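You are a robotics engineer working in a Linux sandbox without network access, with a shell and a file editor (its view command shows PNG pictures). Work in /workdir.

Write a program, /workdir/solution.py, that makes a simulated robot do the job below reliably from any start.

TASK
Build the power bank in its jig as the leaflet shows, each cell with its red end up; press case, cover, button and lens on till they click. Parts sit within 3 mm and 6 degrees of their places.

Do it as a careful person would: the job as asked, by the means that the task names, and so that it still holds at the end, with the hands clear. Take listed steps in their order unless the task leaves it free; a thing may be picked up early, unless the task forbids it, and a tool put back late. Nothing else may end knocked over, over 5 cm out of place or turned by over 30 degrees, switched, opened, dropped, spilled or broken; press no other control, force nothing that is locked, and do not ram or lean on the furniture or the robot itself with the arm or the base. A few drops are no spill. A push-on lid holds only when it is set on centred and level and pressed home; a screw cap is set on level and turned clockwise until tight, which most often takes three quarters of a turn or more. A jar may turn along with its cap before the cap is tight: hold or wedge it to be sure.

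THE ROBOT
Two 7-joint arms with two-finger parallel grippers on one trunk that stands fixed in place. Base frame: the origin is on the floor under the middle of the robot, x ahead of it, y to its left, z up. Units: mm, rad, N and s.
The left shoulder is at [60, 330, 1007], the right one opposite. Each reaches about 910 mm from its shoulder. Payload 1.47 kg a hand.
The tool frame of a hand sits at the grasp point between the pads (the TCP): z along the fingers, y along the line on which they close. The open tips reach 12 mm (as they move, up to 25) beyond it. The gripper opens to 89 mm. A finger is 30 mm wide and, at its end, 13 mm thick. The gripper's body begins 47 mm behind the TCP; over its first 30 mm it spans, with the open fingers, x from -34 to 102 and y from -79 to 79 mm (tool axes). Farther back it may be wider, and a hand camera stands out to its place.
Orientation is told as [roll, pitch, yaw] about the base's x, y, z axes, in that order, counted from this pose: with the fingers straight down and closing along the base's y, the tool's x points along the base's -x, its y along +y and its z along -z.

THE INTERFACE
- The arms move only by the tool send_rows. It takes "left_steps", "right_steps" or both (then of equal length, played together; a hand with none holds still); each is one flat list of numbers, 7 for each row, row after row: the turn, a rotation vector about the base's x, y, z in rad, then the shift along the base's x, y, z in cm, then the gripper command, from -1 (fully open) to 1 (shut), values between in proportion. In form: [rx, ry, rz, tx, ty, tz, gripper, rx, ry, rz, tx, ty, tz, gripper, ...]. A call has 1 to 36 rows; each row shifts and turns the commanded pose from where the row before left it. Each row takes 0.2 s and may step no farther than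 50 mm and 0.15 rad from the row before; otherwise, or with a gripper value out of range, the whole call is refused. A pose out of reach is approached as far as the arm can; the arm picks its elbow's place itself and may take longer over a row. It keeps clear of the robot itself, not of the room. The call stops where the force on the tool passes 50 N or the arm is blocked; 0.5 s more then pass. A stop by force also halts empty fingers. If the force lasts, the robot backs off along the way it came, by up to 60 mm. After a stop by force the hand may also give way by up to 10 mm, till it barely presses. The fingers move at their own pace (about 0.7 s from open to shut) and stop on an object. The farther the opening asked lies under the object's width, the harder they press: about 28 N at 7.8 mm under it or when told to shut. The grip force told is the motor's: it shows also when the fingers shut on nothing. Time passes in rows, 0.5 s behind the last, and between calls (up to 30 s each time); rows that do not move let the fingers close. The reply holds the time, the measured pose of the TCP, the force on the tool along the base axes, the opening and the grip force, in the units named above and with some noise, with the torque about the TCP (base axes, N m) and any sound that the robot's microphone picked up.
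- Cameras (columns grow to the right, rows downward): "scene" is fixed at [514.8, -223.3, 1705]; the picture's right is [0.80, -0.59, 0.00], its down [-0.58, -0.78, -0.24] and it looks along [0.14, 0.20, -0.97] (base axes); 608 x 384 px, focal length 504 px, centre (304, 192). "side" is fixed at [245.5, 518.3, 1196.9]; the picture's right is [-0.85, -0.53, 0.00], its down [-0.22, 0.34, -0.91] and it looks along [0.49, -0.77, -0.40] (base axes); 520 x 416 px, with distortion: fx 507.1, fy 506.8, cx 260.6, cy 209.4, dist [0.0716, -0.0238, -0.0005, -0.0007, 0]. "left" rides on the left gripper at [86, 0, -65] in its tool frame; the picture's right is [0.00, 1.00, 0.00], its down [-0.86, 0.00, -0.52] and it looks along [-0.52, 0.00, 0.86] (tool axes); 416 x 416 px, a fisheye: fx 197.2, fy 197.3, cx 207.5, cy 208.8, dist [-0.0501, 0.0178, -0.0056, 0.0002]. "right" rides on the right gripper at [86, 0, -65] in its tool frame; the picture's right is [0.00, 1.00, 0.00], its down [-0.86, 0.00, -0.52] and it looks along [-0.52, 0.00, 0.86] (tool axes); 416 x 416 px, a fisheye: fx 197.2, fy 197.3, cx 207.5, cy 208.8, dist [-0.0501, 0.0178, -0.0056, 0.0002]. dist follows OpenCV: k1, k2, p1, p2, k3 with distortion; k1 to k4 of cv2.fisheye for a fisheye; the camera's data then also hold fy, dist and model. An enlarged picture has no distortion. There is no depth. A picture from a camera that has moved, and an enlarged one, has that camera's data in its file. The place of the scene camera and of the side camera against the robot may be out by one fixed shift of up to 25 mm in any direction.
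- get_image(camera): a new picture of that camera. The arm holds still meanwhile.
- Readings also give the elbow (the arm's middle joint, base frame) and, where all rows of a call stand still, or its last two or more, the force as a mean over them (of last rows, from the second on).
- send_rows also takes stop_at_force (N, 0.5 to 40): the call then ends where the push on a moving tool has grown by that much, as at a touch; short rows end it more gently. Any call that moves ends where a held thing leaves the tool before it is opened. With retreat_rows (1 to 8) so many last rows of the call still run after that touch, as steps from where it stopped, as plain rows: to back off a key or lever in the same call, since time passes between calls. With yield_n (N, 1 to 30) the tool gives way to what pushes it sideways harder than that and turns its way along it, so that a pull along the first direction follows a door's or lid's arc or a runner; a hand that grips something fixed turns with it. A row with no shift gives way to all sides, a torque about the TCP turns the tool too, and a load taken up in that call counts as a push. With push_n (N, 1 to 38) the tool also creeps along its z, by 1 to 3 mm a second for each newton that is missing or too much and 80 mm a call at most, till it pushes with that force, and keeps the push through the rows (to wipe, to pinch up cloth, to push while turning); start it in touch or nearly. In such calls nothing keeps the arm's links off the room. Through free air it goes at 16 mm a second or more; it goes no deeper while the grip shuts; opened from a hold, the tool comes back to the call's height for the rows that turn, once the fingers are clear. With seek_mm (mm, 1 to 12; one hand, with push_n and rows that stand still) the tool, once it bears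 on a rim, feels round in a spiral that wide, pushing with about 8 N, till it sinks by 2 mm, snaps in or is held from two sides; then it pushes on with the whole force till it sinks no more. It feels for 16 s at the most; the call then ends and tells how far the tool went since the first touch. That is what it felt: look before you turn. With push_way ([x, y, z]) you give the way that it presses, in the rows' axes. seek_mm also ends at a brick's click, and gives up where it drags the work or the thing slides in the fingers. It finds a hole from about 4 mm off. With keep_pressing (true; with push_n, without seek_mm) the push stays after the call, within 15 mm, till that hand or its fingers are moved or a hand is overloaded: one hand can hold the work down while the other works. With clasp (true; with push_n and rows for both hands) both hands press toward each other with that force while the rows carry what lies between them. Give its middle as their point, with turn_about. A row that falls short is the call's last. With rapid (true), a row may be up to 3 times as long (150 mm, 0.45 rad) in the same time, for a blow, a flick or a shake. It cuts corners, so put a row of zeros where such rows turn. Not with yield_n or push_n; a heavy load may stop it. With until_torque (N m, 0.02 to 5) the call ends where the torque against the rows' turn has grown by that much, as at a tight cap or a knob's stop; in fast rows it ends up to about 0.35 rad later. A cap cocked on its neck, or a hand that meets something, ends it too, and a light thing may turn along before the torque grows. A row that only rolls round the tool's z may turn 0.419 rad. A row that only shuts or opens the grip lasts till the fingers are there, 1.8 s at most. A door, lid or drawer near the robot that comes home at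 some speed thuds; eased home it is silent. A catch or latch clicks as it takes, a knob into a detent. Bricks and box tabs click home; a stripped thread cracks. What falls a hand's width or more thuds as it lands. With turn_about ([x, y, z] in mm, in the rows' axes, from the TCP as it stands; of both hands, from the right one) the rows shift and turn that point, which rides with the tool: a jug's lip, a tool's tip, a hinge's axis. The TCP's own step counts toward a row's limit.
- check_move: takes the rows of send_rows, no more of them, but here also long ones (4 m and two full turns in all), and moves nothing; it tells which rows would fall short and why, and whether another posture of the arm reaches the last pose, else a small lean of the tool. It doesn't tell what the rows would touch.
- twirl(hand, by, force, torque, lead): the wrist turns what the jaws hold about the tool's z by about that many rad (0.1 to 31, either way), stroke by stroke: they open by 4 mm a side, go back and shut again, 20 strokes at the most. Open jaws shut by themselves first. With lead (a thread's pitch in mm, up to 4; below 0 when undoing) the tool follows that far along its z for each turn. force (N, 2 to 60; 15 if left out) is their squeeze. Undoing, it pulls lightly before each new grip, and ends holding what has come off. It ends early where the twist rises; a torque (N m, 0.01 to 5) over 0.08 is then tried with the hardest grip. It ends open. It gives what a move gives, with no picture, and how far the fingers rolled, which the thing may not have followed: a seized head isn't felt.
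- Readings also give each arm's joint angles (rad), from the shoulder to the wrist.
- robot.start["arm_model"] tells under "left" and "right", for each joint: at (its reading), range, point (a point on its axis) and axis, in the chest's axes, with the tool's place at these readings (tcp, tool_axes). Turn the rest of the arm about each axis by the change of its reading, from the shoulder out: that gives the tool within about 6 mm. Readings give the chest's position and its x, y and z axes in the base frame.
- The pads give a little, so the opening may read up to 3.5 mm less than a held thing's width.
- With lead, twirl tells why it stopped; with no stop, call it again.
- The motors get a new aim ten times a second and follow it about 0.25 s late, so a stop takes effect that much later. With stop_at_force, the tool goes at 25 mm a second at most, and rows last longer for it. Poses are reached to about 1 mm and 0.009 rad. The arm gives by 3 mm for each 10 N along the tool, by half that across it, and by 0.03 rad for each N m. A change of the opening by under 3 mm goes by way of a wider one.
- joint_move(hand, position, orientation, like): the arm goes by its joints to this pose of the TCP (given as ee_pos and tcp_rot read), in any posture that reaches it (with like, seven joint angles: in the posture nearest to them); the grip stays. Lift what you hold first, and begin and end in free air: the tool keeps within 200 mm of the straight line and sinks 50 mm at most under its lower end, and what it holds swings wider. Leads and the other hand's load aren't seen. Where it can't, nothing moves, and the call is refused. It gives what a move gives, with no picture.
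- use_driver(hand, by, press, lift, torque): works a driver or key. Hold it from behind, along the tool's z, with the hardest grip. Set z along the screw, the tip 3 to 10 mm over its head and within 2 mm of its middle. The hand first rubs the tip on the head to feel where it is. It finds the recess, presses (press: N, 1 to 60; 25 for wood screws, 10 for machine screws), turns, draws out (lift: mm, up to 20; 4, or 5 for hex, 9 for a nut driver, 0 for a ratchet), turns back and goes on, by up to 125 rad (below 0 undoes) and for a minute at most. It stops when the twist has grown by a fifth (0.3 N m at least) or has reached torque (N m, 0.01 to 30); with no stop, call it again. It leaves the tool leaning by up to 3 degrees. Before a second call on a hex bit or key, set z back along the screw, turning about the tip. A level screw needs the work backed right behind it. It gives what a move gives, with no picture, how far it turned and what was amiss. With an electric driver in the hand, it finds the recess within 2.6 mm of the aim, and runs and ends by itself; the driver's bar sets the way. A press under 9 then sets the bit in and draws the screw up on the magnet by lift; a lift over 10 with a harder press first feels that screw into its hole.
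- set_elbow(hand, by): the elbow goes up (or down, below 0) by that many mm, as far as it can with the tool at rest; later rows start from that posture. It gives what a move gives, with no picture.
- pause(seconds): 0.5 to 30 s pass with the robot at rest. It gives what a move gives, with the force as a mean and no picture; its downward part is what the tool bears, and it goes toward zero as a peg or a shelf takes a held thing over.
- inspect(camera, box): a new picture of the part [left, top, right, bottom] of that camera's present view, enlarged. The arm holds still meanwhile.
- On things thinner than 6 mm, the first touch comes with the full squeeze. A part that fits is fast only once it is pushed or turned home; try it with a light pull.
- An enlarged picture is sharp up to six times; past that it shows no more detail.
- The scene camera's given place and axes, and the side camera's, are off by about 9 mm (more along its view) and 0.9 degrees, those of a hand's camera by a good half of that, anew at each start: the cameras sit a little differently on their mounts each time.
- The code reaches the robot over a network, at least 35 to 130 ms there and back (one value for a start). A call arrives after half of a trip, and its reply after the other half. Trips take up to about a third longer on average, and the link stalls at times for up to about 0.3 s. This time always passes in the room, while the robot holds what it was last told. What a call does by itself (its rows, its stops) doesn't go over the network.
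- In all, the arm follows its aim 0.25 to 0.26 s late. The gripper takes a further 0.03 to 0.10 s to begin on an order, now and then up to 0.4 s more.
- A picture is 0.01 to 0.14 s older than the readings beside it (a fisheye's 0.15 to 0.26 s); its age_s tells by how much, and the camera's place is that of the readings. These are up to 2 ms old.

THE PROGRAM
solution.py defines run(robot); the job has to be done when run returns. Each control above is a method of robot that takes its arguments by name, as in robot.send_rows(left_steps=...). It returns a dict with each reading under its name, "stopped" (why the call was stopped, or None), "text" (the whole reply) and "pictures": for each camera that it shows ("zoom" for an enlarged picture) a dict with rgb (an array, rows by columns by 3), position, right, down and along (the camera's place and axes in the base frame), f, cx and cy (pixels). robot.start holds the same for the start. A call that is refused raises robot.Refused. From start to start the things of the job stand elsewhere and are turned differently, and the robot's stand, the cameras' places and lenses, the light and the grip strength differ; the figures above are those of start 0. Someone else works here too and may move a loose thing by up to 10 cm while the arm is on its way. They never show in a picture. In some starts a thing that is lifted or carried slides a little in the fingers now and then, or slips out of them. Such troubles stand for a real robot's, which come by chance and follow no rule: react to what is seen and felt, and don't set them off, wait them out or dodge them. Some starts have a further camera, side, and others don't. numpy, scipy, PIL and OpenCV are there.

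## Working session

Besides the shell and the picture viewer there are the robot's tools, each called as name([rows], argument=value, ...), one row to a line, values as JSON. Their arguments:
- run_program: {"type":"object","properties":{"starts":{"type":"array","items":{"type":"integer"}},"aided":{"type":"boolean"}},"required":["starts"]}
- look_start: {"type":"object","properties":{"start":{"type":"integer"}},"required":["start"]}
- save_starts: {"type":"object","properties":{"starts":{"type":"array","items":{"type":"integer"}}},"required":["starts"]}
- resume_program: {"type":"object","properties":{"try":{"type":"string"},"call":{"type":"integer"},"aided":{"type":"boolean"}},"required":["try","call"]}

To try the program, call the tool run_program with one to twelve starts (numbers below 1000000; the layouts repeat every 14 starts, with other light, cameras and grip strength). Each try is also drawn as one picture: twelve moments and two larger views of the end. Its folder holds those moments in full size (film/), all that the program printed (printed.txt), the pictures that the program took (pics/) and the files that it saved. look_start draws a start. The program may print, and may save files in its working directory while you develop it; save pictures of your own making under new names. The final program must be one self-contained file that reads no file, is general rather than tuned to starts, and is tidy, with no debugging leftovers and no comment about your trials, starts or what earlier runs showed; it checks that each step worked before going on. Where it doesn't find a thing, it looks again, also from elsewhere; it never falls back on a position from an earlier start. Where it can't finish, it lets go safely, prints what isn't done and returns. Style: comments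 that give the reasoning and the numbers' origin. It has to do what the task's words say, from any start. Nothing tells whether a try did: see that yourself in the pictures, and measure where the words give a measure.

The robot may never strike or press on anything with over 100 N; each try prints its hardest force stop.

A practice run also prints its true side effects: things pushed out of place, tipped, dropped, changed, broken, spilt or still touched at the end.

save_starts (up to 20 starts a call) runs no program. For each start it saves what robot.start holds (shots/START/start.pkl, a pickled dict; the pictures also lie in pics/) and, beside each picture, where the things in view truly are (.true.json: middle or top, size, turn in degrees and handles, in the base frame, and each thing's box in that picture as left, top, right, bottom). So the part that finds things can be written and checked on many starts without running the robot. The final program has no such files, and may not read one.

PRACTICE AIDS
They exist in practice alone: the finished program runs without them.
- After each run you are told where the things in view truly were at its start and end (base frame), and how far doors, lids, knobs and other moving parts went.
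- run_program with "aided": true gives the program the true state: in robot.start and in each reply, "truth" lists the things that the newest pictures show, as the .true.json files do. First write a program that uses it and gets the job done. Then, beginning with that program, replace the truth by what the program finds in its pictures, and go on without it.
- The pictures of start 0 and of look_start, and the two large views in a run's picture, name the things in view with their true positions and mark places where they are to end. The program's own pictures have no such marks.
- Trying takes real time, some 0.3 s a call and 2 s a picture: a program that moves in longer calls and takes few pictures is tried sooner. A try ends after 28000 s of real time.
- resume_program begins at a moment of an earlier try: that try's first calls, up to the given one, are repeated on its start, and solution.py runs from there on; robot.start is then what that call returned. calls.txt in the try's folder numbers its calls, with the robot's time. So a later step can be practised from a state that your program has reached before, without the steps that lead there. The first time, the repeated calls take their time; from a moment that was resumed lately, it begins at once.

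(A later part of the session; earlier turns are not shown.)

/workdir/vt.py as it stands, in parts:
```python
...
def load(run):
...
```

```bash
cd /workdir && cat harness.py exp.py d1.py d11.py vt.py sv.py lay.py; ls runs
```

```text
# ======================= DEV HARNESS =======================
import pickle, time, os, traceback
np.set_printoptions(precision=2, suppress=True, linewidth=170)
LOG = []
def show(T):
    e = Rotation.from_matrix(T[:3, :3]).as_euler('xyz', degrees=True); return '%.2f %.2f %.2f|r%.1f p%.1f y%.1f' % (*T[:3, 3], *e)
TAG = ['']
NCALL = [0]
_picture = Arm.picture
def _pic(self, points):
    v = _picture(self, points)
    v.id = len(LOG)
    LOG.append(dict(id=v.id, tag=TAG[0], side=self.side, rgb=v.rgb.astype(np.uint8), camera=v.camera, f=v.f, centre=v.centre, tool=v.tool,
                    opening=v.opening, gains=v.gains, time=self.reply['time'], call=NCALL[0]))
    with open('views.pkl', 'ab') as f: pickle.dump(LOG[-1], f)
    return v
Arm.picture = _pic
class Spy:
    def __init__(s, r): s.r = r; s.start = r.start; s.Refused = r.Refused
    def __getattr__(s, k):
        f = getattr(s.r, k)
        def g(**kw):
            NCALL[0] += 1
            r = f(**kw)
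            n = ' / '.join(l for l in note(r).split(' / ') if 'as much as was asked' not in l)
            if k != 'inspect' and n.strip(): print('   [call %d t=%s %s]' % (NCALL[0], r.get('time'), k), n[:300], {kk: r[kk] for kk in r if not kk.startswith(('left', 'right', 'chest', 'time', 'text', 'stopped', 'pictures', 'truth'))})
            return r
        return g
_move = Arm.move
def note(r): return ' / '.join(l for l in r['text'].split('\n') if not l.startswith(('left_', 'right_', 'chest', 'time')) and 'joints allow' not in l)
def _mv(self, *t, **kw):
    try: return _move(self, *t, **kw)
    finally:
        e = self.tool[:3, 3] - t[-1][:3, 3]
        with open('moves.txt', 'a') as f:
            print(NCALL[0], self.reply['time'], self.side, 'to', t[-1][:3, 3], 'err', e, 'rot %.2f' % np.degrees(norm(six_of(inverse(t[-1]) @ self.tool)[3:])), 'w', self.opening, 'F', self.force, 'str %.0f' % self.stretch(t[-1]), 'q', self.reply[self.side + '_joint angles'], kw, (self.reply['stopped'] or '')[:70], file=f)
Arm.move = _mv
def truth(robot, name):
    return [t for t in robot.start.get('truth', []) if t['name'] == name]
import base64, zlib
SHAPES = {k: v for k, v in globals().items() if isinstance(v, Shape)}
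class _P(pickle.Pickler):
    def persistent_id(s, o):
        if isinstance(o, Shape): return [k for k, v in SHAPES.items() if v is o][0]
        if isinstance(o, Spy): return 'ROBOT'
        if isinstance(o, type) and o.__name__ in globals() and globals()[o.__name__] is o and o.__module__ == Arm.__module__: return 'C:' + o.__name__
def save(b, name):
    for a in b.arms: a.reply = {k: v for k, v in a.reply.items() if k not in ('pictures', 'arm_model', 'truth')}
    with open('state_%s.pkl' % name, 'wb') as f: _P(f).dump(b)
    print('### state', name, 'after call', NCALL[0], 't', max(a.reply['time'] for a in b.arms))
def restore(robot, blob):
    import io
    spy = Spy(robot)
    class U(pickle.Unpickler):
        def persistent_load(s, k): return spy if k == 'ROBOT' else globals()[k[2:]] if k.startswith('C:') else SHAPES[k]
    return U(io.BytesIO(base64.b64decode(blob))).load()
_fit = fit
def fit(views, shape, guess, leeway, **kw):
    T, q = _fit(views, shape, guess, leeway, **kw)
    if not (shape is CELL and tuple(leeway[:3]) == (3, 3, 2)):
        with open('fits.pkl', 'ab') as f: pickle.dump(dict(views=[v.id for v in views], shape=[k for k, v in SHAPES.items() if v is shape][0], guess=guess, leeway=leeway, kw=kw, T=T, q=q), f)
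    return T, q

def job(robot):
    b = restore(robot, STATE); b.__class__ = Builder
    b.__dict__.setdefault('built', [])
    for a in b.arms: a.__dict__.setdefault('clicks', 0); a.read(robot.start); a.clicks = 0
    return b

def run(robot):
    b = Bench(Spy(robot)); t = time.time()
    b.first_look(); print('mat', b.mat, 'real', time.time() - t)
    save(b, 'look')
    for th in list(b.things):
        if th.shape in (CELL, COLLAR): continue
        TAG[0] = th.shape.name; T0 = th.pose
        b.locate(th); print('%-20s' % th.shape.name, show(th.pose), 'survey off %.1f' % gap(T0, th.pose))
    print('real', time.time() - t)
    save(b, 'located')

def run(robot):
    b = job(robot)
    case = level(*b.O[:2, 3], b.mat + 94.2, wrap(yaw_of(b.O) + 90, 180) - 90)
    b.built = [Thing(CASE, case)]
    b.things.append(Thing(BRACKETS, shift(z=12) @ b.all(JIG)[0].pose))
    try:
        cover = b.install(Seat(COVER, case @ shift(z=2), 4, 0), snaps=True)
        b.C = cover; save(b, 'cover')
        for shape, at, head in ((BUTTON, BUTTON_PLACE, 4.6), (LENS, LENS_PLACE, 4.0)):
            top = level(*carry(cover, (*at, 0))[:2], cover[2, 3] + head)
            b.install(Seat(shape, top, LIES[shape] - head, 0), snaps=True)
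    except Failure: traceback.print_exc()
from lib import *
import pickle, time, json, sys
from PIL import Image, ImageDraw
np.set_printoptions(precision=2,suppress=True,linewidth=170)
def overlay(view,shape,T,span=1.0,k=2,gamma=0.7):
    im=Image.fromarray((255*(np.clip(view.rgb*view.gains,0,255)/255)**gamma).astype(np.uint8)); im=im.resize((im.width*k,im.height*k),Image.BICUBIC); d=ImageDraw.Draw(im)
    e=find_edges(view,shape,T,span)
    if e:
        P,px,ac,w=e; m=view.project(carry(T,P)); miss=((m-px)*ac).sum(1)
        for a,b,ww,mm in zip((m+.5)*k-.5,(px+.5)*k-.5,w,miss):
            c=(0,255,0) if ww>0.25 and abs(mm)<0.25 else (255,255,0) if ww>0.25 and abs(mm)<0.5 else (255,0,255) if ww>0.25 else (0,200,255)
            d.ellipse([a[0]-1,a[1]-1,a[0]+1,a[1]+1],fill=c)
            if ww>0.25: d.line([*a,*b],fill=c)
    return im
def sheet(ims,cols,out='/tmp/a.png',size=None):
    if size: ims=[i.resize((size,int(size*i.height/i.width)),Image.LANCZOS) for i in ims]
    w=max(i.width for i in ims); h=max(i.height for i in ims); W=Image.new('RGB',(w*cols,h*((len(ims)+cols-1)//cols)))
    for j,i in enumerate(ims): W.paste(i,((j%cols)*w,(j//cols)*h))
    W.save(out)
def show(T):
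    e=Rotation.from_matrix(T[:3,:3]).as_euler('xyz',degrees=True); return '%.2f %.2f %.2f | r%.1f p%.1f y%.2f'%(*T[:3,3],*e)
def rundir(run):
    import glob
    a=str(run).split('.'); return sorted(glob.glob(f'runs/{int(a[0]):03d}_'+(f'start{a[1]}' if len(a)>1 else '*'))+(glob.glob(f'runs/{int(a[0]):03d}_start{a[1]}_*') if len(a)>1 else []))[0]
def fits(run):
    out=[]
    with open(rundir(run)+'/fits.pkl','rb') as f:
        while True:
            try: out.append(pickle.load(f))
            except EOFError: return out
def load(run):
    import glob
    d=rundir(run); out=[]
    with open(d+'/views.pkl','rb') as f:
        while True:
            try: l=pickle.load(f)
            except EOFError: break
            v=View.__new__(View); v.__dict__.update(l); v.rgb=l['rgb'].astype(np.float32); out.append(v)
    return out
def img(v,gamma=0.8,text=True):
    im=Image.fromarray((255*(v.rgb/255)**gamma).astype(np.uint8))
    if text: ImageDraw.Draw(im).text((3,3),f'{v.id} {v.tag} {v.side[0]} c{v.call}',fill=(0,255,255))
    return im
# sv.py run cols ids/tags... : sheet of views -> /tmp/a.png
from vt import *
V=load(sys.argv[1]); sel=[]
for a in sys.argv[3:]:
    if a.lstrip('-').isdigit(): sel.append(V[int(a)])
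    elif ':' in a: i,j=a.split(':'); sel+=V[int(i) if i else None:int(j) if j else None]
    else: sel+=[v for v in V if v.tag.startswith(a)]
sheet([img(v) for v in sel],int(sys.argv[2]))
import json,glob
for n in range(14):
    seen={}
    for f in sorted(glob.glob(f'shots/{n}/pics/*.true.json')):
        for t in json.load(open(f))['things']: seen[(t['name'],tuple(t['centre']))]=t
    s=''
    cells=[t['centre'] for t in seen.values() if 'round' in t['name']]
    for key,ab in (('blue','B'),('grey','G'),('black','K'),('red','R'),('insul','Y'),('power','P'),('orange','O'),('top','C')):
        for t in seen.values():
            if t['name'].startswith(key): s+=' %s(%d,%d %d'%(ab,t['centre'][0],t['centre'][1],t['yaw'])+(' t%d z%d-%d'%(t['tilt'],t['foot_top_z'][0]-737,t['foot_top_z'][1]-737) if ab in 'BRYP' else '')+')'
    print(n,s,'cells x%d-%d y%d..%d'%(min(c[0] for c in cells),max(c[0] for c in cells),min(c[1] for c in cells),max(c[1] for c in cells)))
print({t['name']:(t['size'],t['foot_top_z']) for t in seen.values()})
002_start0
003_start0
004_start0
005_start0
006_start0
007_start0
008_start0
009_start0
010_start0
011_start0
011_start10
011_start4
012_start0
013_start0
014_start0
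015_start0
016_start0
017_start0
018_start0
019_start0
020_start0
021_start0
022_start0
023_start0
```

```bash
cd /workdir && cat runs/023_start0/printed.txt | cut -c1-260 | head -90; ls runs/023_start0; python3 lay.py
```

```text
== top cover 673.6
  plan right cost 30.0 w 73.6 depth 2.3 tilt 30 777.04 -152.05 743.10|r0.1 p-0.2 y-95.2
  closed 73.6 8.6 [-0.2  0.2  0.2] off [0.43 0.13 0.19]
  in hand q 0.86 [ 0.07 -0.07 -0.46] [ 0.43 -0.3  -0.12] 73.6 8.9
   [call 23 t=707.8 send_rows] heard: snap {'heard': 'snap'}
  set (0, 0) release -830.7 at [-0.22 -0.19 -0.16] [-1.5  1.1  3.9]
  check q 0.96 [ 0.13 -0.48  0.51] [ 0.3  -0.08  0.01] z over mat 96.7
### state cover after call 28 t 713.8
== button 713.8
  plan right cost 0.0 w 12.5 depth 3.5 tilt 0 601.07 -16.25 745.16|r0.0 p-0.0 y-0.0
  closed 12.6 10.0 [-0.6 -0.6  0. ] off [-0.08 -0.47 -0.61]
  in hand q 0.75 [0.06 0.13 1.25] [-0.01 -0.   -0.  ] 12.6 9.6
  set (0, 0) release -832.1 at [0.2  0.35 1.  ] [-0.6  0.2  3.9]
  check q 0.69 [0.07 0.62 1.94] [ 0. -0. -0.] z over mat 103.2
   [call 57 t=757.4 send_rows] heard: snap {'heard': 'snap'}
  check q 0.56 [0.38 0.63 1.92] [ 0. -0. -0.] z over mat 103.2
== lens 761.8
  plan right cost 5.0 w 17 depth 3.2 tilt 5 597.86 -206.68 745.88|r-0.1 p0.0 y-0.0
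  closed 13.9 0.1 [ 0.9 -1.5  1.8] off [-0.59  0.26  2.01]
the fingers did not get the lens; trying again
  plan right cost 5.0 w 17 depth 3.2 tilt 5 597.02 -206.36 745.88|r0.1 p-0.0 y-0.0
  closed 13.8 0.3 [-0.5 -0.4  2.3] off [0.76 0.43 2.12]
the fingers did not get the lens; trying again
  plan right cost 5.0 w 17 depth 3.2 tilt 5 597.57 -206.42 745.90|r0.1 p-0.0 y-0.0
  closed 17.7 9.7 [ 0.5 -0.3  0.2] off [-0.62 -0.6   0.64]
  in hand q 0.93 [-0.77 -1.51  1.95] [ 0.03 -0.02 -0.  ] 17.7 10.2
   [call 111 t=837.3 send_rows] heard: snap {'heard': 'snap'}
  set (0, 0) release -832.4 at [-0.25 -1.26  2.73] [ 1.  -1.5 -0.9]
   [call 112 t=838.5 send_rows] heard: pop, pop {'heard': 'pop, pop'}
  in hand q 0.96 [ 0.1  1.6 -1.5] [-0.02 -0.03  0.  ] 17.7 9.1
   [call 117 t=844.1 send_rows] heard: snap {'heard': 'snap'}
  set (0, 0) release -833.9 at [0.34 0.45 3.22] [-1.4 -0.4  3.3]
the lens slipped out of the fingers; trying again
Traceback (most recent call last):
  File "solution.py", line 1322, in run
    b.install(Seat(shape, top, LIES[shape] - head, 0), snaps=True)
    ~~~~~~~~~^^^^^^^^^^^^^^^^^^^^^^^^^^^^^^^^^^^^^^^^^^^^^^^^^^^^^
  File "solution.py", line 1130, in install
    view = self.locate(thing) if attempt or shape is not CELL else None
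           ~~~~~~~~~~~^^^^^^^
  File "solution.py", line 925, in locate
    self.refind(thing)
    ~~~~~~~~~~~^^^^^^^
  File "solution.py", line 930, in refind
    self.survey([thing.shape], thing.place)
    ~~~~~~~~~~~^^^^^^^^^^^^^^^^^^^^^^^^^^^^
  File "solution.py", line 885, in survey
    raise Failure('not found: ' + ', '.join(shape.name for shape in shapes))
<run_path>.Failure: not found: lens
calls.txt
film
film.png
fits.pkl
moves.txt
pics
printed.txt
solution.py
state_cover.pkl
views.pkl
0  B(573,61 -84 t0 z7-9) G(593,-289 -92) K(672,61 -107) R(663,-306 -85 t0 z7-9) Y(743,60 -90 t0 z7-9) P(825,23 -112 t0 z0-9) O(738,-300 -94) C(777,-152 -95) cells x659-715 y-210..-58
1  B(559,64 -87 t15 z0-14) G(583,-298 -91) K(671,62 -80) R(664,-297 -98 t0 z7-9) Y(754,66 -92 t0 z7-9) P(774,-39 -82 t0 z0-9) O(750,-298 -91) C(820,-183 -81) cells x649-700 y-201..-50
2  B(560,58 -86 t15 z0-15) G(566,-296 -85) K(667,65 -77) R(688,-306 -94 t11 z0-10) Y(745,67 -90 t0 z7-9) P(809,-34 -80 t20 z0-24) O(816,-298 -83) C(782,-159 -81) cells x660-714 y-205..-53
3  B(564,64 -84 t0 z7-9) G(575,-303 -90) K(640,68 -97) R(660,-303 -90 t0 z7-9) Y(756,68 -97 t0 z7-9) P(834,-58 -98 t0 z7-16) O(729,-296 -97) C(825,-224 -109) cells x660-730 y-185..-30
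4  B(563,61 -87 t0 z7-9) G(590,-295 -92) K(676,55 -81) R(660,-303 -90 t0 z7-9) Y(754,69 -97 t0 z7-9) P(818,8 -89 t5 z0-17) O(731,-284 -87) C(839,-167 -91) cells x663-743 y-192..-35
5  B(557,57 -85 t14 z0-14) G(566,-299 -94) K(645,56 -99) R(649,-301 -102 t0 z7-9) Y(733,66 -77 t0 z7-9) P(844,-25 -81 t13 z0-19) O(765,-301 -93) C(804,-148 -74) cells x678-735 y-202..-49
6  B(594,61 -86 t14 z0-13) G(569,-294 -69) K(669,50 -95) R(666,-301 -87 t0 z7-9) Y(760,70 -92 t16 z0-15) P(853,1 -90 t6 z0-18) O(776,-300 -89) C(837,-173 -78) cells x661-726 y-209..-55
7  B(559,66 -94 t15 z0-14) G(574,-299 -104) K(660,67 -90) R(657,-276 -80 t0 z7-9) Y(746,71 -87 t0 z7-9) P(817,-54 -103 t0 z7-16) O(762,-296 -83) C(842,-218 -84) cells x666-746 y-183..-26
8  B(565,61 -92 t0 z7-9) G(586,-291 -82) K(650,33 -95) R(675,-301 -90 t18 z0-15) Y(774,57 -101 t12 z0-11) P(786,-59 -90 t0 z0-9) O(755,-303 -90) C(800,-168 -90) cells x652-723 y-215..-59
9  B(578,59 -108 t0 z7-9) G(592,-304 -88) K(668,54 -88) R(675,-301 -91 t16 z0-14) Y(744,72 -89 t0 z7-9) P(808,-60 -74 t13 z0-23) O(747,-296 -82) C(841,-198 -95) cells x678-737 y-193..-40
10  B(564,64 -104 t0 z7-9) G(579,-292 -81) K(656,61 -81) R(658,-299 -89 t0 z7-9) Y(748,63 -95 t0 z7-9) P(819,40 -80 t0 z0-9) O(761,-293 -90) C(830,-136 -99) cells x666-734 y-205..-49
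11  B(564,63 -76 t0 z7-9) G(565,-305 -89) K(679,54 -94) R(681,-280 -85 t14 z0-12) Y(764,68 -85 t13 z0-13) P(798,-53 -88 t12 z0-19) O(755,-303 -90) C(838,-243 -85) cells x654-733 y-189..-32
12  B(573,58 -82 t0 z7-9) G(569,-294 -109) K(653,54 -80) R(649,-296 -100 t0 z7-9) Y(728,69 -83 t13 z0-14) P(775,-59 -75 t0 z0-9) O(764,-295 -87) C(846,-195 -94) cells x657-711 y-191..-39
13  B(582,68 -90 t0 z7-9) G(572,-306 -88) K(680,41 -88) R(653,-300 -94 t0 z7-9) Y(745,67 -90 t0 z7-9) P(817,-29 -87 t10 z0-24) O(747,-298 -87) C(819,-181 -83) cells x677-746 y-208..-52
{'blue contact plate': ([88.0, 45.0, 2.0], [744.0, 746.0]), 'grey cell spacer': ([88.0, 46.0, 22.0], [737.0, 759.0]), 'round cell': ([18.0, 18.0, 65.0], [741.0, 806.0]), 'black cell spacer': ([88.0, 46.0, 20.0], [737.0, 757.0]), 'red contact plate': ([86.0, 43.0, 2.0], [744.0, 746.0]), 'insulating plate': ([86.0, 43.0, 2.0], [744.0, 746.0]), 'power board': ([86.0, 43.0, 9.0], [737.0, 761.0]), 'orange case': ([96.0, 53.0, 74.0], [737.0, 811.0]), 'top cover': ([96.0, 53.0, 6.0], [737.0, 743.0])}
```

View /workdir/start0/pics/000_scene.png

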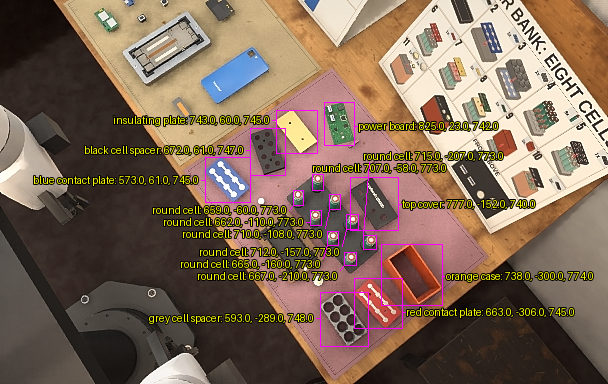

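```bash
cd /workdir && cut -c1-175 runs/023_start0/moves.txt | sed -n 1,75p
```

```text
1 676.2 right to [ 761.27 -128.24  877.89] err [-2.37  1.54 -0.59] rot 0.39 w 43.9 F [ 0.2 -0.3  0.6] str 620 q [0.407, 0.916, -0.23, 0.997, 0.197, 1.079, 1.794] {'pace': 40.0
4 682.0 right to [ 768.74 -162.45  837.58] err [ 0.16 -1.95 -1.98] rot 0.20 w 81.1 F [ 0.5  0.2 -0.5] str 545 q [0.36, 0.752, -0.138, 1.545, -0.267, 0.37, 0.6] {'pace': 40.0} 
5 685.1 right to [ 768.74 -162.45  777.42] err [ 0.06 -1.05 -0.42] rot 0.20 w 81.1 F [ 0.1  0.3 -0.3] str 548 q [0.375, 0.869, -0.166, 1.531, -0.274, 0.271, 0.639] {'pace': 5,
8 688.0 right to [ 768.77 -162.53  767.31] err [ 0.23 -0.67 -1.01] rot 0.32 w 81.1 F [0.  0.1 0.2] str 548 q [0.379, 0.894, -0.169, 1.524, -0.274, 0.255, 0.646] {'pace': 3} 
9 689.0 right to [ 768.7  -162.29  766.95] err [ 0.2  -0.81 -0.65] rot 0.20 w 81.1 F [ 1.1  1.  -0.2] str 548 q [0.379, 0.894, -0.169, 1.524, -0.274, 0.255, 0.646] {} 
10 690.0 right to [ 768.61 -161.89  766.95] err [ 0.29 -1.21 -0.65] rot 0.20 w 81.1 F [-0.7  0.1 -0.1] str 548 q [0.379, 0.894, -0.169, 1.524, -0.274, 0.255, 0.646] {} 
11 690.9 right to [ 768.52 -161.49  766.95] err [ 0.78 -0.61 -0.65] rot 0.20 w 81.1 F [-0.1  1.  -0.6] str 548 q [0.379, 0.895, -0.169, 1.518, -0.272, 0.257, 0.646] {} 
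12 691.9 right to [ 768.15 -161.79  766.95] err [ 0.65 -1.21 -0.85] rot 0.20 w 81.1 F [ 0.2 -0.3  0.4] str 548 q [0.379, 0.894, -0.169, 1.524, -0.274, 0.253, 0.646] {} 
13 694.2 right to [ 768.77 -162.53  759.07] err [ 0.53 -0.27  2.03] rot 0.31 w 81.1 F [-0.4  1.1  0.1] str 549 q [0.372, 0.904, -0.164, 1.518, -0.274, 0.243, 0.639] {'pace': 0
14 695.2 right to [ 768.62 -162.35  762.44] err [ 0.58 -0.25  0.66] rot 0.29 w 81.1 F [-0.9 -0.2 -0.2] str 549 q [0.374, 0.901, -0.164, 1.52, -0.274, 0.246, 0.637] {} 
16 697.6 right to [ 768.62 -162.35  774.44] err [-0.32 -0.95 -0.04] rot 0.29 w 73.6 F [ 0.4 -0.2  0.1] str 547 q [0.372, 0.873, -0.161, 1.534, -0.274, 0.26, 0.63] {'pace': 5} 
17 700.8 right to [ 585.18 -128.85  873.4 ] err [0.52 0.85 1.2 ] rot 0.20 w 73.6 F [ 0.5 -0.3  0.1] str 385 q [0.693, 0.223, -0.332, 2.244, -0.572, 0.236, 0.934] {'pace': 30} 
20 703.8 right to [ 585.42 -128.91  859.86] err [0.78 0.11 0.44] rot 0.40 w 73.6 F [-0.3  0.1 -0.5] str 385 q [0.7, 0.26, -0.349, 2.248, -0.599, 0.197, 0.965] {'pace': 3} 
21 704.7 right to [ 585.08 -128.95  859.97] err [ 0.52 -0.05  0.03] rot 0.30 w 73.6 F [-0.2  0.4 -0.4] str 384 q [0.7, 0.26, -0.349, 2.25, -0.6, 0.195, 0.967] {} 
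22 706.7 right to [ 585.42 -128.91  854.86] err [-0.22 -0.19  0.24] rot 0.08 w 73.6 F [-0.2 -0.7  1.3] str 384 q [0.691, 0.269, -0.342, 2.251, -0.588, 0.185, 0.958] {'pace': 1
23 707.8 right to [ 585.42 -128.91  852.36] err [-0.22 -0.19  1.34] rot 0.14 w 73.6 F [-1.5  1.1  3.9] str 384 q [0.688, 0.272, -0.339, 2.251, -0.583, 0.182, 0.953] {'pace': 2
25 710.5 right to [ 585.42 -128.91  866.66] err [0.78 0.11 0.24] rot 0.14 w 80.2 F [ 0.8 -0.2 -0.3] str 385 q [0.677, 0.243, -0.321, 2.246, -0.56, 0.216, 0.925] {'pace': 5} 
26 712.7 right to [ 545.84 -121.98  899.48] err [ 0.76  0.68 -0.68] rot 0.21 w 80.2 F [-0.4 -1.2  0.4] str 429 q [0.489, 0.162, -0.084, 2.101, 0.01, 0.705, 0.417] {'pace': 40.
29 716.1 right to [559.29 -23.5  870.9 ] err [ 0.51  0.2  -0.4 ] rot 0.32 w 80.2 F [ 0.2 -0.4  0.3] str 477 q [0.578, 0.374, -0.028, 1.895, 0.002, 0.695, 0.571] {'pace': 40.0}
32 724.2 right to [601.06 -16.25 842.34] err [0.14 0.15 0.56] rot 0.34 w 19.8 F [-0.4  0.5 -0.6] str 555 q [0.344, 0.665, 0.237, 1.484, -0.169, 1.016, -0.944] {'pace': 40.0} 
33 727.4 right to [601.06 -16.25 782.38] err [ 1.04 -0.15  0.02] rot 0.33 w 19.8 F [-0.1 -0.3  0.4] str 550 q [0.351, 0.756, 0.222, 1.515, -0.194, 0.894, -0.93] {'pace': 5, 'f
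36 730.2 right to [601.18 -16.13 771.91] err [ 0.12 -0.07 -0.41] rot 0.33 w 19.8 F [-0.1  0.4  0. ] str 550 q [0.354, 0.773, 0.22, 1.52, -0.197, 0.871, -0.927] {'pace': 3} 
37 731.6 right to [601.18 -16.13 766.41] err [-0.28 -0.57  0.09] rot 0.18 w 19.8 F [0.4 0.2 0.1] str 550 q [0.358, 0.78, 0.216, 1.522, -0.204, 0.86, -0.925] {'pace': 2, 'force
39 733.9 right to [601.17 -16.15 778.41] err [-0.07 -0.45 -0.61] rot 0.17 w 12.6 F [-0.4  1.  -0.4] str 550 q [0.354, 0.761, 0.22, 1.52, -0.201, 0.883, -0.929] {'pace': 5} 
40 736.4 right to [ 581.46 -130.32  878.86] err [ 1.64 -0.18 -1.86] rot 0.04 w 12.6 F [-1.  -0.6  0.2] str 497 q [0.155, 0.398, 0.239, 1.796, -0.115, 0.96, -1.129] {'pace': 30
43 739.5 right to [ 581.4  -130.45  863.6 ] err [0.7  0.15 0.1 ] rot 0.04 w 12.6 F [-0.3 -0.3 -0.5] str 494 q [0.157, 0.415, 0.237, 1.813, -0.122, 0.929, -1.124] {'pace': 3} 
44 740.5 right to [ 581.02 -130.53  863.62] err [1.18 0.33 0.28] rot 0.04 w 12.6 F [-0.4  0.  -0.2] str 493 q [0.157, 0.415, 0.237, 1.813, -0.122, 0.929, -1.124] {} 
45 741.4 right to [ 580.46 -130.71  863.62] err [0.44 0.41 0.28] rot 0.04 w 12.6 F [-0.2  0.3  0. ] str 493 q [0.157, 0.41, 0.237, 1.82, -0.12, 0.927, -1.124] {} 
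46 742.4 right to [ 580.81 -130.82  863.62] err [0.09 0.52 0.28] rot 0.04 w 12.6 F [-0.6  0.6  0.5] str 493 q [0.157, 0.41, 0.237, 1.819, -0.12, 0.927, -1.124] {} 
47 743.3 right to [ 581.16 -130.92  863.62] err [ 0.54 -0.08  0.18] rot 0.04 w 12.6 F [ 0.1  0.2 -0.2] str 493 q [0.155, 0.412, 0.237, 1.817, -0.122, 0.927, -1.124] {} 
48 745.3 right to [ 581.4  -130.45  858.6 ] err [-0.1   0.55  1.5 ] rot 0.04 w 12.6 F [ 0.3 -0.1  0.9] str 493 q [0.157, 0.417, 0.237, 1.822, -0.124, 0.918, -1.122] {'pace': 1
49 746.2 right to [ 581.4  -130.45  856.7 ] err [0.2  0.35 2.5 ] rot 0.06 w 12.6 F [-0.6  0.2  3.9] str 492 q [0.157, 0.419, 0.237, 1.82, -0.124, 0.915, -1.122] {'pace': 2, 'f
51 748.7 right to [ 581.4  -130.45  872.2 ] err [0.5  0.25 0.3 ] rot 0.06 w 19.3 F [-0.4  0.5 -0.2] str 496 q [0.155, 0.401, 0.241, 1.806, -0.119, 0.948, -1.126] {'pace': 5} 
52 750.6 right to [ 581.54 -164.55  911.79] err [0.66 0.55 0.31] rot 0.16 w 19.3 F [-0.4  0.2 -0.6] str 495 q [0.099, 0.316, 0.234, 1.806, -0.087, 1.028, -1.204] {'pace': 40.0
55 753.6 right to [ 581.61 -114.73  879.83] err [ 0.69  0.63 -1.23] rot 0.17 w 0.0 F [-0.2 -0.4 -0.4] str 503 q [0.175, 0.414, 0.251, 1.77, -0.124, 0.974, -1.096] {'pace': 40.
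56 755.1 right to [ 581.61 -114.73  868.83] err [-0.31  0.23 -0.13] rot 0.17 w 0.0 F [ 0.  -0.2 -0.8] str 500 q [0.175, 0.424, 0.25, 1.785, -0.129, 0.948, -1.094] {'pace': 3} 
57 757.4 right to [ 581.61 -114.73  860.83] err [-0.01  0.53  2.37] rot 0.17 w 0.0 F [ 1.1 -1.4  1. ] str 499 q [0.176, 0.433, 0.248, 1.789, -0.133, 0.935, -1.091] {'pace': 1,
58 758.8 right to [ 581.6  -114.72  878.2 ] err [-0.2   1.22 -0.3 ] rot 0.19 w 0.0 F [-0.2 -0.3  0.1] str 502 q [0.175, 0.414, 0.251, 1.773, -0.126, 0.97, -1.094] {'pace': 5} 
59 760.7 right to [ 581.57 -164.55  911.79] err [1.43 0.05 0.11] rot 0.17 w 0.0 F [ 0.  -0.8 -0.2] str 495 q [0.094, 0.318, 0.239, 1.805, -0.089, 1.028, -1.204] {'pace': 40.0}
62 764.0 right to [ 597.37 -234.65  873.59] err [-2.17 -0.65 -1.49] rot 0.12 w 0.0 F [ 0.3  0.6 -1.4] str 483 q [0.0, 0.351, 0.194, 1.878, -0.087, 0.922, -1.337] {'pace': 40.0
65 773.9 right to [ 597.87 -208.71  843.3 ] err [-0.77 -0.49  1.1 ] rot 0.13 w 24.0 F [-0.2 -0.7 -0.1] str 478 q [0.368, 0.407, -0.192, 1.888, 0.215, 0.85, 1.621] {'pace': 40.
66 777.1 right to [ 597.87 -208.71  784.22] err [ 0.63 -0.29  1.18] rot 0.11 w 24.0 F [-0.2 -0.1 -1.4] str 472 q [0.353, 0.515, -0.169, 1.911, 0.257, 0.721, 1.585] {'pace': 5,
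69 779.9 right to [ 597.89 -209.06  773.29] err [-0.39 -0.54  0.71] rot 0.25 w 24.0 F [-0.6 -0.4 -0.1] str 471 q [0.349, 0.536, -0.164, 1.916, 0.265, 0.695, 1.576] {'pace': 3}
70 780.8 right to [ 598.08 -208.8   773.44] err [-0.58  0.6   0.76] rot 0.14 w 24.0 F [0.1 0.5 0.4] str 471 q [0.351, 0.536, -0.164, 1.916, 0.265, 0.695, 1.58] {} 
71 781.8 right to [ 598.35 -209.4   773.44] err [-0.15  0.5   0.66] rot 0.20 w 24.0 F [-0.3  0.1 -0.3] str 472 q [0.349, 0.538, -0.164, 1.913, 0.265, 0.696, 1.578] {} 
72 783.1 right to [ 597.89 -209.06  768.09] err [-0.89  0.26  1.11] rot 0.20 w 24.0 F [-0.8 -0.6 -0.7] str 471 q [0.349, 0.545, -0.161, 1.92, 0.269, 0.684, 1.574] {'pace': 2, 
75 787.4 right to [ 597.86 -209.05  875.59] err [-1.16  1.05 -0.09] rot 0.18 w 18.6 F [-0.4  0.2  0. ] str 484 q [0.377, 0.356, -0.202, 1.864, 0.195, 0.92, 1.641] {'pace': 15}
76 789.1 right to [ 597.91 -179.23  874.33] err [-0.21  0.53  0.27] rot 0.16 w 18.6 F [-0.8 -0.6 -0.6] str 496 q [0.457, 0.396, -0.208, 1.805, 0.101, 0.953, 1.777] {'pace': 40
79 794.3 right to [ 597.01 -208.44  843.31] err [-0.11  0.94 -1.01] rot 0.31 w 24.0 F [0.1 0.  0.1] str 477 q [0.368, 0.41, -0.188, 1.888, 0.215, 0.848, 1.621] {'pace': 40.0} 
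80 797.5 right to [ 597.01 -208.44  784.22] err [-0.71  0.14  0.18] rot 0.23 w 24.0 F [-0.2 -0.8 -0.8] str 471 q [0.354, 0.511, -0.168, 1.918, 0.255, 0.717, 1.585] {'pace': 5,
83 800.3 right to [ 597.64 -208.33  773.18] err [-0.04  0.03  0.22] rot 0.23 w 24.0 F [ 0.6 -0.3 -1.1] str 471 q [0.351, 0.538, -0.162, 1.915, 0.262, 0.696, 1.578] {'pace': 3}
84 801.6 right to [ 597.64 -208.33  767.98] err [0.46 0.63 1.12] rot 0.23 w 24.0 F [-0.1 -0.2 -0.5] str 471 q [0.349, 0.548, -0.159, 1.911, 0.265, 0.689, 1.576] {'pace': 2, 'f
87 806.3 right to [ 597.66 -208.31  875.64] err [-1.06  0.91  2.06] rot 0.22 w 19.4 F [0.5 0.  0.3] str 484 q [0.375, 0.356, -0.201, 1.857, 0.192, 0.93, 1.642] {'pace': 15} 
88 808.0 right to [ 597.66 -178.41  874.33] err [0.44 0.31 1.57] rot 0.28 w 19.4 F [ 0.3 -0.5  0.1] str 496 q [0.461, 0.394, -0.208, 1.803, 0.094, 0.953, 1.787] {'pace': 40.0}
91 813.3 right to [ 597.56 -208.5   843.32] err [ 0.44  1.8  -0.72] rot 0.14 w 24.1 F [0.  0.4 0. ] str 478 q [0.367, 0.412, -0.187, 1.885, 0.216, 0.848, 1.621] {'pace': 40.0}
92 816.5 right to [ 597.56 -208.5   784.24] err [-1.06 -0.1   1.46] rot 0.04 w 24.1 F [ 0.6 -1.  -0.2] str 471 q [0.351, 0.51, -0.166, 1.92, 0.257, 0.717, 1.583] {'pace': 5, '
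95 819.2 right to [ 598.02 -208.5   773.16] err [0.08 0.5  1.14] rot 0.10 w 24.1 F [-0.6 -0.3 -0.6] str 471 q [0.347, 0.536, -0.159, 1.915, 0.265, 0.696, 1.578] {'pace': 3} 
96 820.2 right to [ 597.98 -208.77  773.35] err [-0.08  0.77  0.75] rot 0.08 w 24.1 F [ 0.4 -0.3 -0.1] str 471 q [0.347, 0.536, -0.159, 1.915, 0.265, 0.695, 1.578] {} 
97 821.1 right to [ 598.06 -209.12  773.35] err [-0.86  0.32 -0.25] rot 0.08 w 24.1 F [ 0.3  0.8 -0.8] str 471 q [0.346, 0.536, -0.159, 1.918, 0.267, 0.691, 1.574] {} 
98 822.1 right to [ 598.64 -208.91  773.35] err [-0.04  0.41  0.85] rot 0.08 w 24.1 F [-0.4  0.2  0.1] str 472 q [0.346, 0.538, -0.161, 1.911, 0.265, 0.696, 1.576] {} 
99 823.1 right to [ 598.23 -208.91  773.35] err [0.27 0.51 0.85] rot 0.08 w 24.1 F [0.1 0.2 0.1] str 471 q [0.346, 0.538, -0.161, 1.913, 0.265, 0.696, 1.576] {} 
100 824.4 right to [ 598.02 -208.5   767.96] err [-0.72 -0.6   0.54] rot 0.10 w 24.1 F [ 0.5 -0.4 -0.4] str 471 q [0.344, 0.546, -0.157, 1.918, 0.271, 0.682, 1.571] {'pace': 2
102 826.7 right to [ 598.   -208.52  779.98] err [ 0.6  -0.28  0.92] rot 0.10 w 17.7 F [0.2 0.2 0.6] str 471 q [0.349, 0.524, -0.164, 1.913, 0.262, 0.71, 1.58] {'pace': 5} 
103 828.9 right to [ 590.38 -153.76  882.12] err [ 0.62 -0.54  2.08] rot 0.07 w 17.7 F [-0.4 -0.1  0.3] str 491 q [0.442, 0.365, -0.169, 1.822, 0.182, 0.942, 1.749] {'pace': 3
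106 831.9 right to [ 591.15 -152.24  866.17] err [-0.55 -0.06  1.13] rot 0.06 w 17.7 F [ 0.6  0.6 -0.6] str 489 q [0.442, 0.391, -0.166, 1.84, 0.19, 0.901, 1.744] {'pace': 3} 
107 832.9 right to [ 591.45 -152.2   866.35] err [0.05 0.9  0.95] rot 0.10 w 17.7 F [0.1 0.2 0.2] str 489 q [0.443, 0.393, -0.164, 1.836, 0.19, 0.902, 1.745] {} 
108 833.8 right to [ 591.21 -152.85  866.35] err [ 0.39 -0.15  0.85] rot 0.10 w 17.7 F [ 0.7 -0.3 -0.1] str 489 q [0.442, 0.391, -0.166, 1.836, 0.19, 0.902, 1.742] {} 
109 834.8 right to [ 590.89 -152.32  866.35] err [0.41 0.82 0.85] rot 0.10 w 17.7 F [-0.4 -0.3  0.7] str 489 q [0.443, 0.393, -0.164, 1.836, 0.19, 0.902, 1.745] {} 
110 835.7 right to [ 590.79 -152.83  866.35] err [-0.19  0.43  0.85] rot 0.10 w 17.7 F [ 0.6 -0.3  0.2] str 489 q [0.442, 0.389, -0.166, 1.84, 0.19, 0.901, 1.744] {} 
111 837.3 right to [ 591.15 -152.24  861.17] err [-0.25 -1.26  1.13] rot 0.06 w 17.7 F [ 1.  -1.5 -0.9] str 488 q [0.442, 0.398, -0.166, 1.843, 0.19, 0.892, 1.742] {'pace': 1,
112 838.5 right to [ 591.15 -152.24  870.17] err [0.45 0.44 2.03] rot 0.14 w 17.7 F [ 0.2 -0.5 -1.2] str 490 q [0.443, 0.386, -0.166, 1.829, 0.188, 0.915, 1.745] {'pace': 5} 
115 840.8 right to [ 591.06 -153.85  867.68] err [0.34 0.05 1.42] rot 0.12 w 17.7 F [-0.1  0.1  0.5] str 489 q [0.44, 0.387, -0.166, 1.836, 0.188, 0.906, 1.742] {'pace': 3} 
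116 842.7 right to [ 591.06 -153.85  862.68] err [-0.16  0.35  1.82] rot 0.12 w 17.7 F [0.4 0.1 2.2] str 488 q [0.44, 0.393, -0.166, 1.843, 0.192, 0.894, 1.74] {'pace': 1, 'fo
117 844.1 right to [ 591.06 -153.85  859.58] err [0.34 0.45 4.72] rot 0.12 w 13.2 F [-1.4 -0.4  3.3] str 487 q [0.44, 0.394, -0.164, 1.841, 0.192, 0.894, 1.74] {'pace': 2, 'fo
118 845.2 right to [ 591.06 -153.85  871.68] err [ 0.84 -0.35 -1.48] rot 0.12 w 13.2 F [-0.1  0.6 -0.2] str 490 q [0.44, 0.387, -0.166, 1.834, 0.188, 0.909, 1.742] {'pace': 5}
```

```bash
cd /workdir && python3 sv.py 23 4 button lens && python3 -c "
from PIL import Image; im=Image.open('/tmp/a.png'); print(im.size)"
```

```text
(1664, 2912)
```

```bash
cd /workdir && python3 - <<'E'
from vt import *
V=load(23)
for v in V: print(v.id,v.tag,v.call,v.rgb.shape, round(v.f))
E
python3 sv.py 23 4 3:19
```

```text
0 top cover 3 (416, 416, 3) 641
1 top cover 7 (416, 416, 3) 520
2 top cover 19 (416, 416, 3) 438
3 top cover 28 (416, 416, 3) 473
4 button 31 (416, 416, 3) 1552
5 button 35 (416, 416, 3) 1552
6 button 42 (416, 416, 3) 1310
7 button 54 (416, 416, 3) 1552
8 button 61 (416, 416, 3) 1552
9 lens 64 (416, 416, 3) 1552
10 lens 68 (416, 416, 3) 1552
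11 lens 78 (416, 416, 3) 1552
12 lens 82 (416, 416, 3) 1552
13 lens 90 (416, 416, 3) 1552
14 lens 94 (416, 416, 3) 1552
15 lens 105 (416, 416, 3) 1169
16 lens 114 (416, 416, 3) 1139
17 lens 120 (416, 416, 3) 1162
18 lens 125 (416, 416, 3) 1478
19 lens 128 (416, 416, 3) 340
20 lens 131 (416, 416, 3) 266
21 lens 134 (416, 416, 3) 370
22 lens 137 (416, 416, 3) 381
23 lens 141 (416, 416, 3) 328
24 lens 144 (416, 416, 3) 318
25 lens 148 (416, 416, 3) 329
26 lens 151 (416, 416, 3) 334
27 lens 155 (416, 416, 3) 344
28 lens 158 (416, 416, 3) 332
```

View /tmp/a.png

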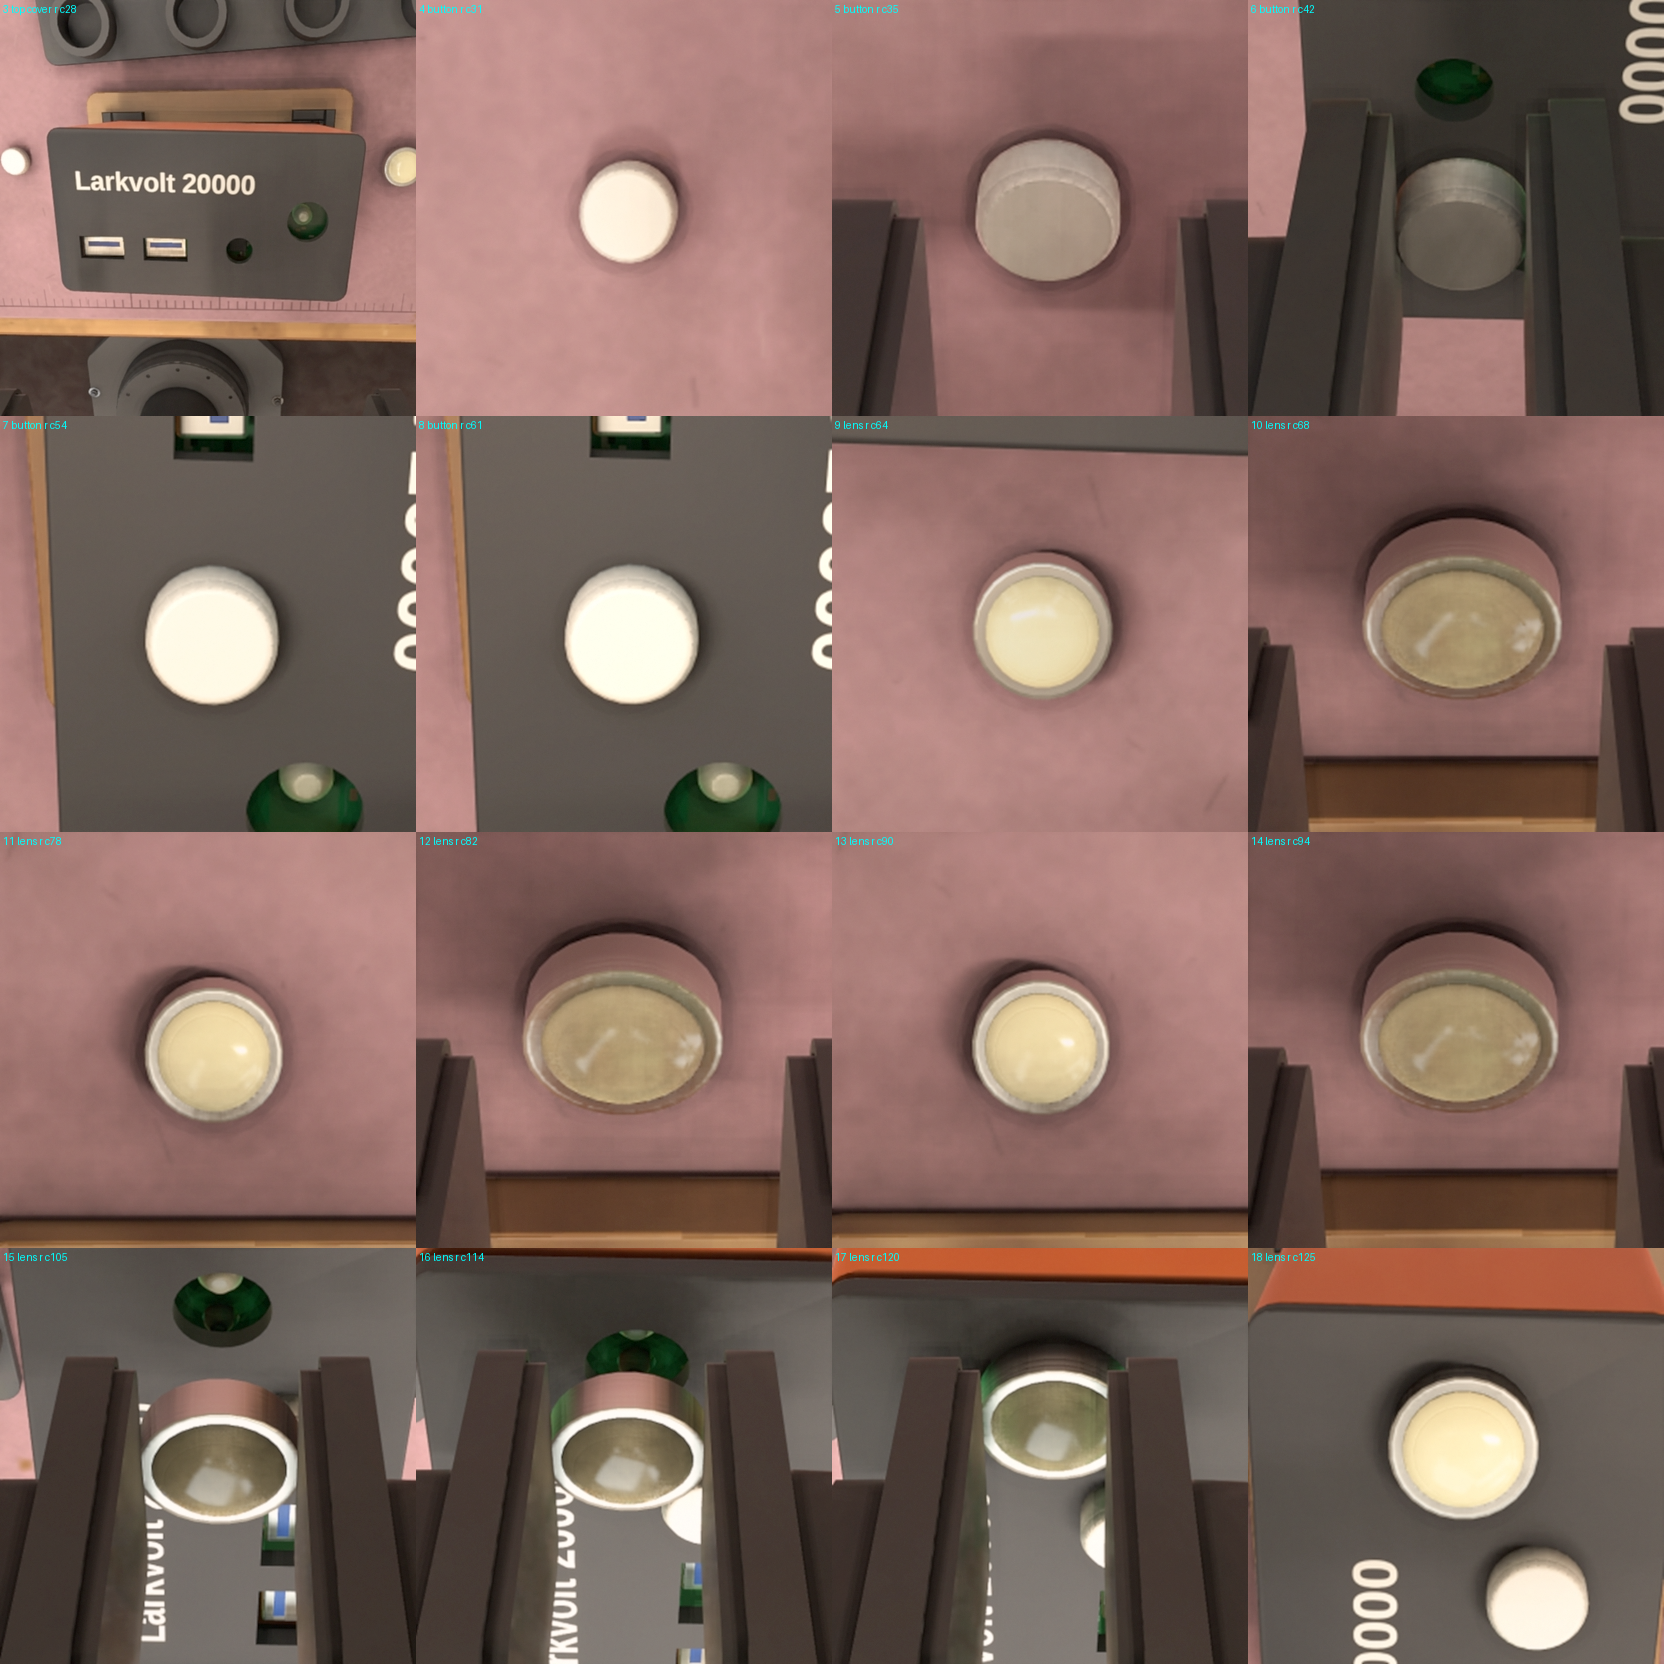

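```bash
cd /workdir && ls -la --time-style=full-iso runs/011_start*/ | cut -c30-120; ls -la --time-style=full-iso runs/015_start0 runs/016_start0 | cut -c30-120; tail -3 runs/011_start0/calls.txt | cut -c1-200; nproc; free -g
```

```text
 4096 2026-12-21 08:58:44.197542821 +0000 .
 4096 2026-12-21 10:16:43.293497335 +0000 ..
 1852 1970-01-01 00:00:00.000000000 +0000 calls.txt
 4096 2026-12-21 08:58:44.133542822 +0000 film
80358 1970-01-01 00:00:00.000000000 +0000 film.png
15023 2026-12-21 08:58:27.369542985 +0000 fits.pkl
 7879 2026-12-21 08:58:24.465543013 +0000 moves.txt
 4096 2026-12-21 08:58:27.178513381 +0000 pics
 1057 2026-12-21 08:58:27.374448383 +0000 printed.txt
47180 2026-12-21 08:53:38.243240849 +0000 solution.py
11403 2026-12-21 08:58:27.374448383 +0000 state_located.pkl
11405 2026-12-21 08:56:44.215123599 +0000 state_look.pkl
98406 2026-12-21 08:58:27.197542987 +0000 views.pkl



 4096 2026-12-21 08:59:13.389542538 +0000 .
 4096 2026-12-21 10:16:43.293497335 +0000 ..
 2083 1970-01-01 00:00:00.000000000 +0000 calls.txt
 4096 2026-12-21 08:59:13.297542538 +0000 film
94647 1970-01-01 00:00:00.000000000 +0000 film.png
17856 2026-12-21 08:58:56.973542697 +0000 fits.pkl
 7924 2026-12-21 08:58:54.733542719 +0000 moves.txt
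 4096 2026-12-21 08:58:56.812472675 +0000 pics
 1050 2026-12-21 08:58:56.979583071 +0000 printed.txt
47180 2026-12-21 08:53:38.740349416 +0000 solution.py
11415 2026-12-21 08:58:56.979583071 +0000 state_located.pkl
11394 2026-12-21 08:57:51.401543335 +0000 state_look.pkl
18064 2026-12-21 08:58:56.829542699 +0000 views.pkl



 4096 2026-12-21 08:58:26.769542991 +0000 .
 4096 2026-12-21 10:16:43.293497335 +0000 ..
 1504 1970-01-01 00:00:00.000000000 +0000 calls.txt
 4096 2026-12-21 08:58:26.697542991 +0000 film
74601 1970-01-01 00:00:00.000000000 +0000 film.png
10328 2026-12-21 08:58:07.329543180 +0000 fits.pkl
 5709 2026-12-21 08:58:10.197543152 +0000 moves.txt
 4096 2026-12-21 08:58:12.376946088 +0000 pics
  845 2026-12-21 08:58:12.589543129 +0000 printed.txt
47180 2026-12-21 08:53:39.391348358 +0000 solution.py
18510 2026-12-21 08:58:12.397543131 +0000 views.pkl


 4096 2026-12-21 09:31:15.021523857 +0000 .
 4096 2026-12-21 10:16:43.293497335 +0000 ..
 6184 1970-01-01 00:00:00.000000000 +0000 calls.txt
 4096 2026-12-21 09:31:14.833523859 +0000 film
03049 1970-01-01 00:00:00.000000000 +0000 film.png
22771 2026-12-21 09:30:51.033524090 +0000 fits.pkl
15605 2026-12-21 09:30:48.685524113 +0000 moves.txt
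 4096 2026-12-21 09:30:50.868800131 +0000 pics
13240 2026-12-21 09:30:51.041867663 +0000 printed.txt
71518 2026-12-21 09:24:03.111410084 +0000 solution.py
 9894 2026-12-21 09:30:51.041867663 +0000 state_black.pkl
 9014 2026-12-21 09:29:53.753524647 +0000 state_cells.pkl
18443 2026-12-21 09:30:50.889524092 +0000 views.pkl



4096 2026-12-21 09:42:18.381517408 +0000 .
4096 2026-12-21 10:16:43.293497335 +0000 ..
7590 1970-01-01 00:00:00.000000000 +0000 calls.txt
4096 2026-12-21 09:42:18.357517409 +0000 film
3250 1970-01-01 00:00:00.000000000 +0000 film.png
7655 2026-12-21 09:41:53.637517649 +0000 fits.pkl
6126 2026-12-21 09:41:51.137517673 +0000 moves.txt
4096 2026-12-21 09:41:53.592315316 +0000 pics
1483 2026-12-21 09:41:53.641517649 +0000 printed.txt
7847 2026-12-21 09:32:28.040354431 +0000 solution.py
9501 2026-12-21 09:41:53.641517649 +0000 state_board.pkl
9539 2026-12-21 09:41:04.086293982 +0000 state_yellow.pkl
9355 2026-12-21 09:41:53.597517649 +0000 views.pkl
98 203.3 s send_rows
99 204.3 s pause
100 204.4 s inspect
2
               total        used        free      shared  buff/cache   available
Mem:               3           0           3           0           0           3
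Swap:              0           0           0
```

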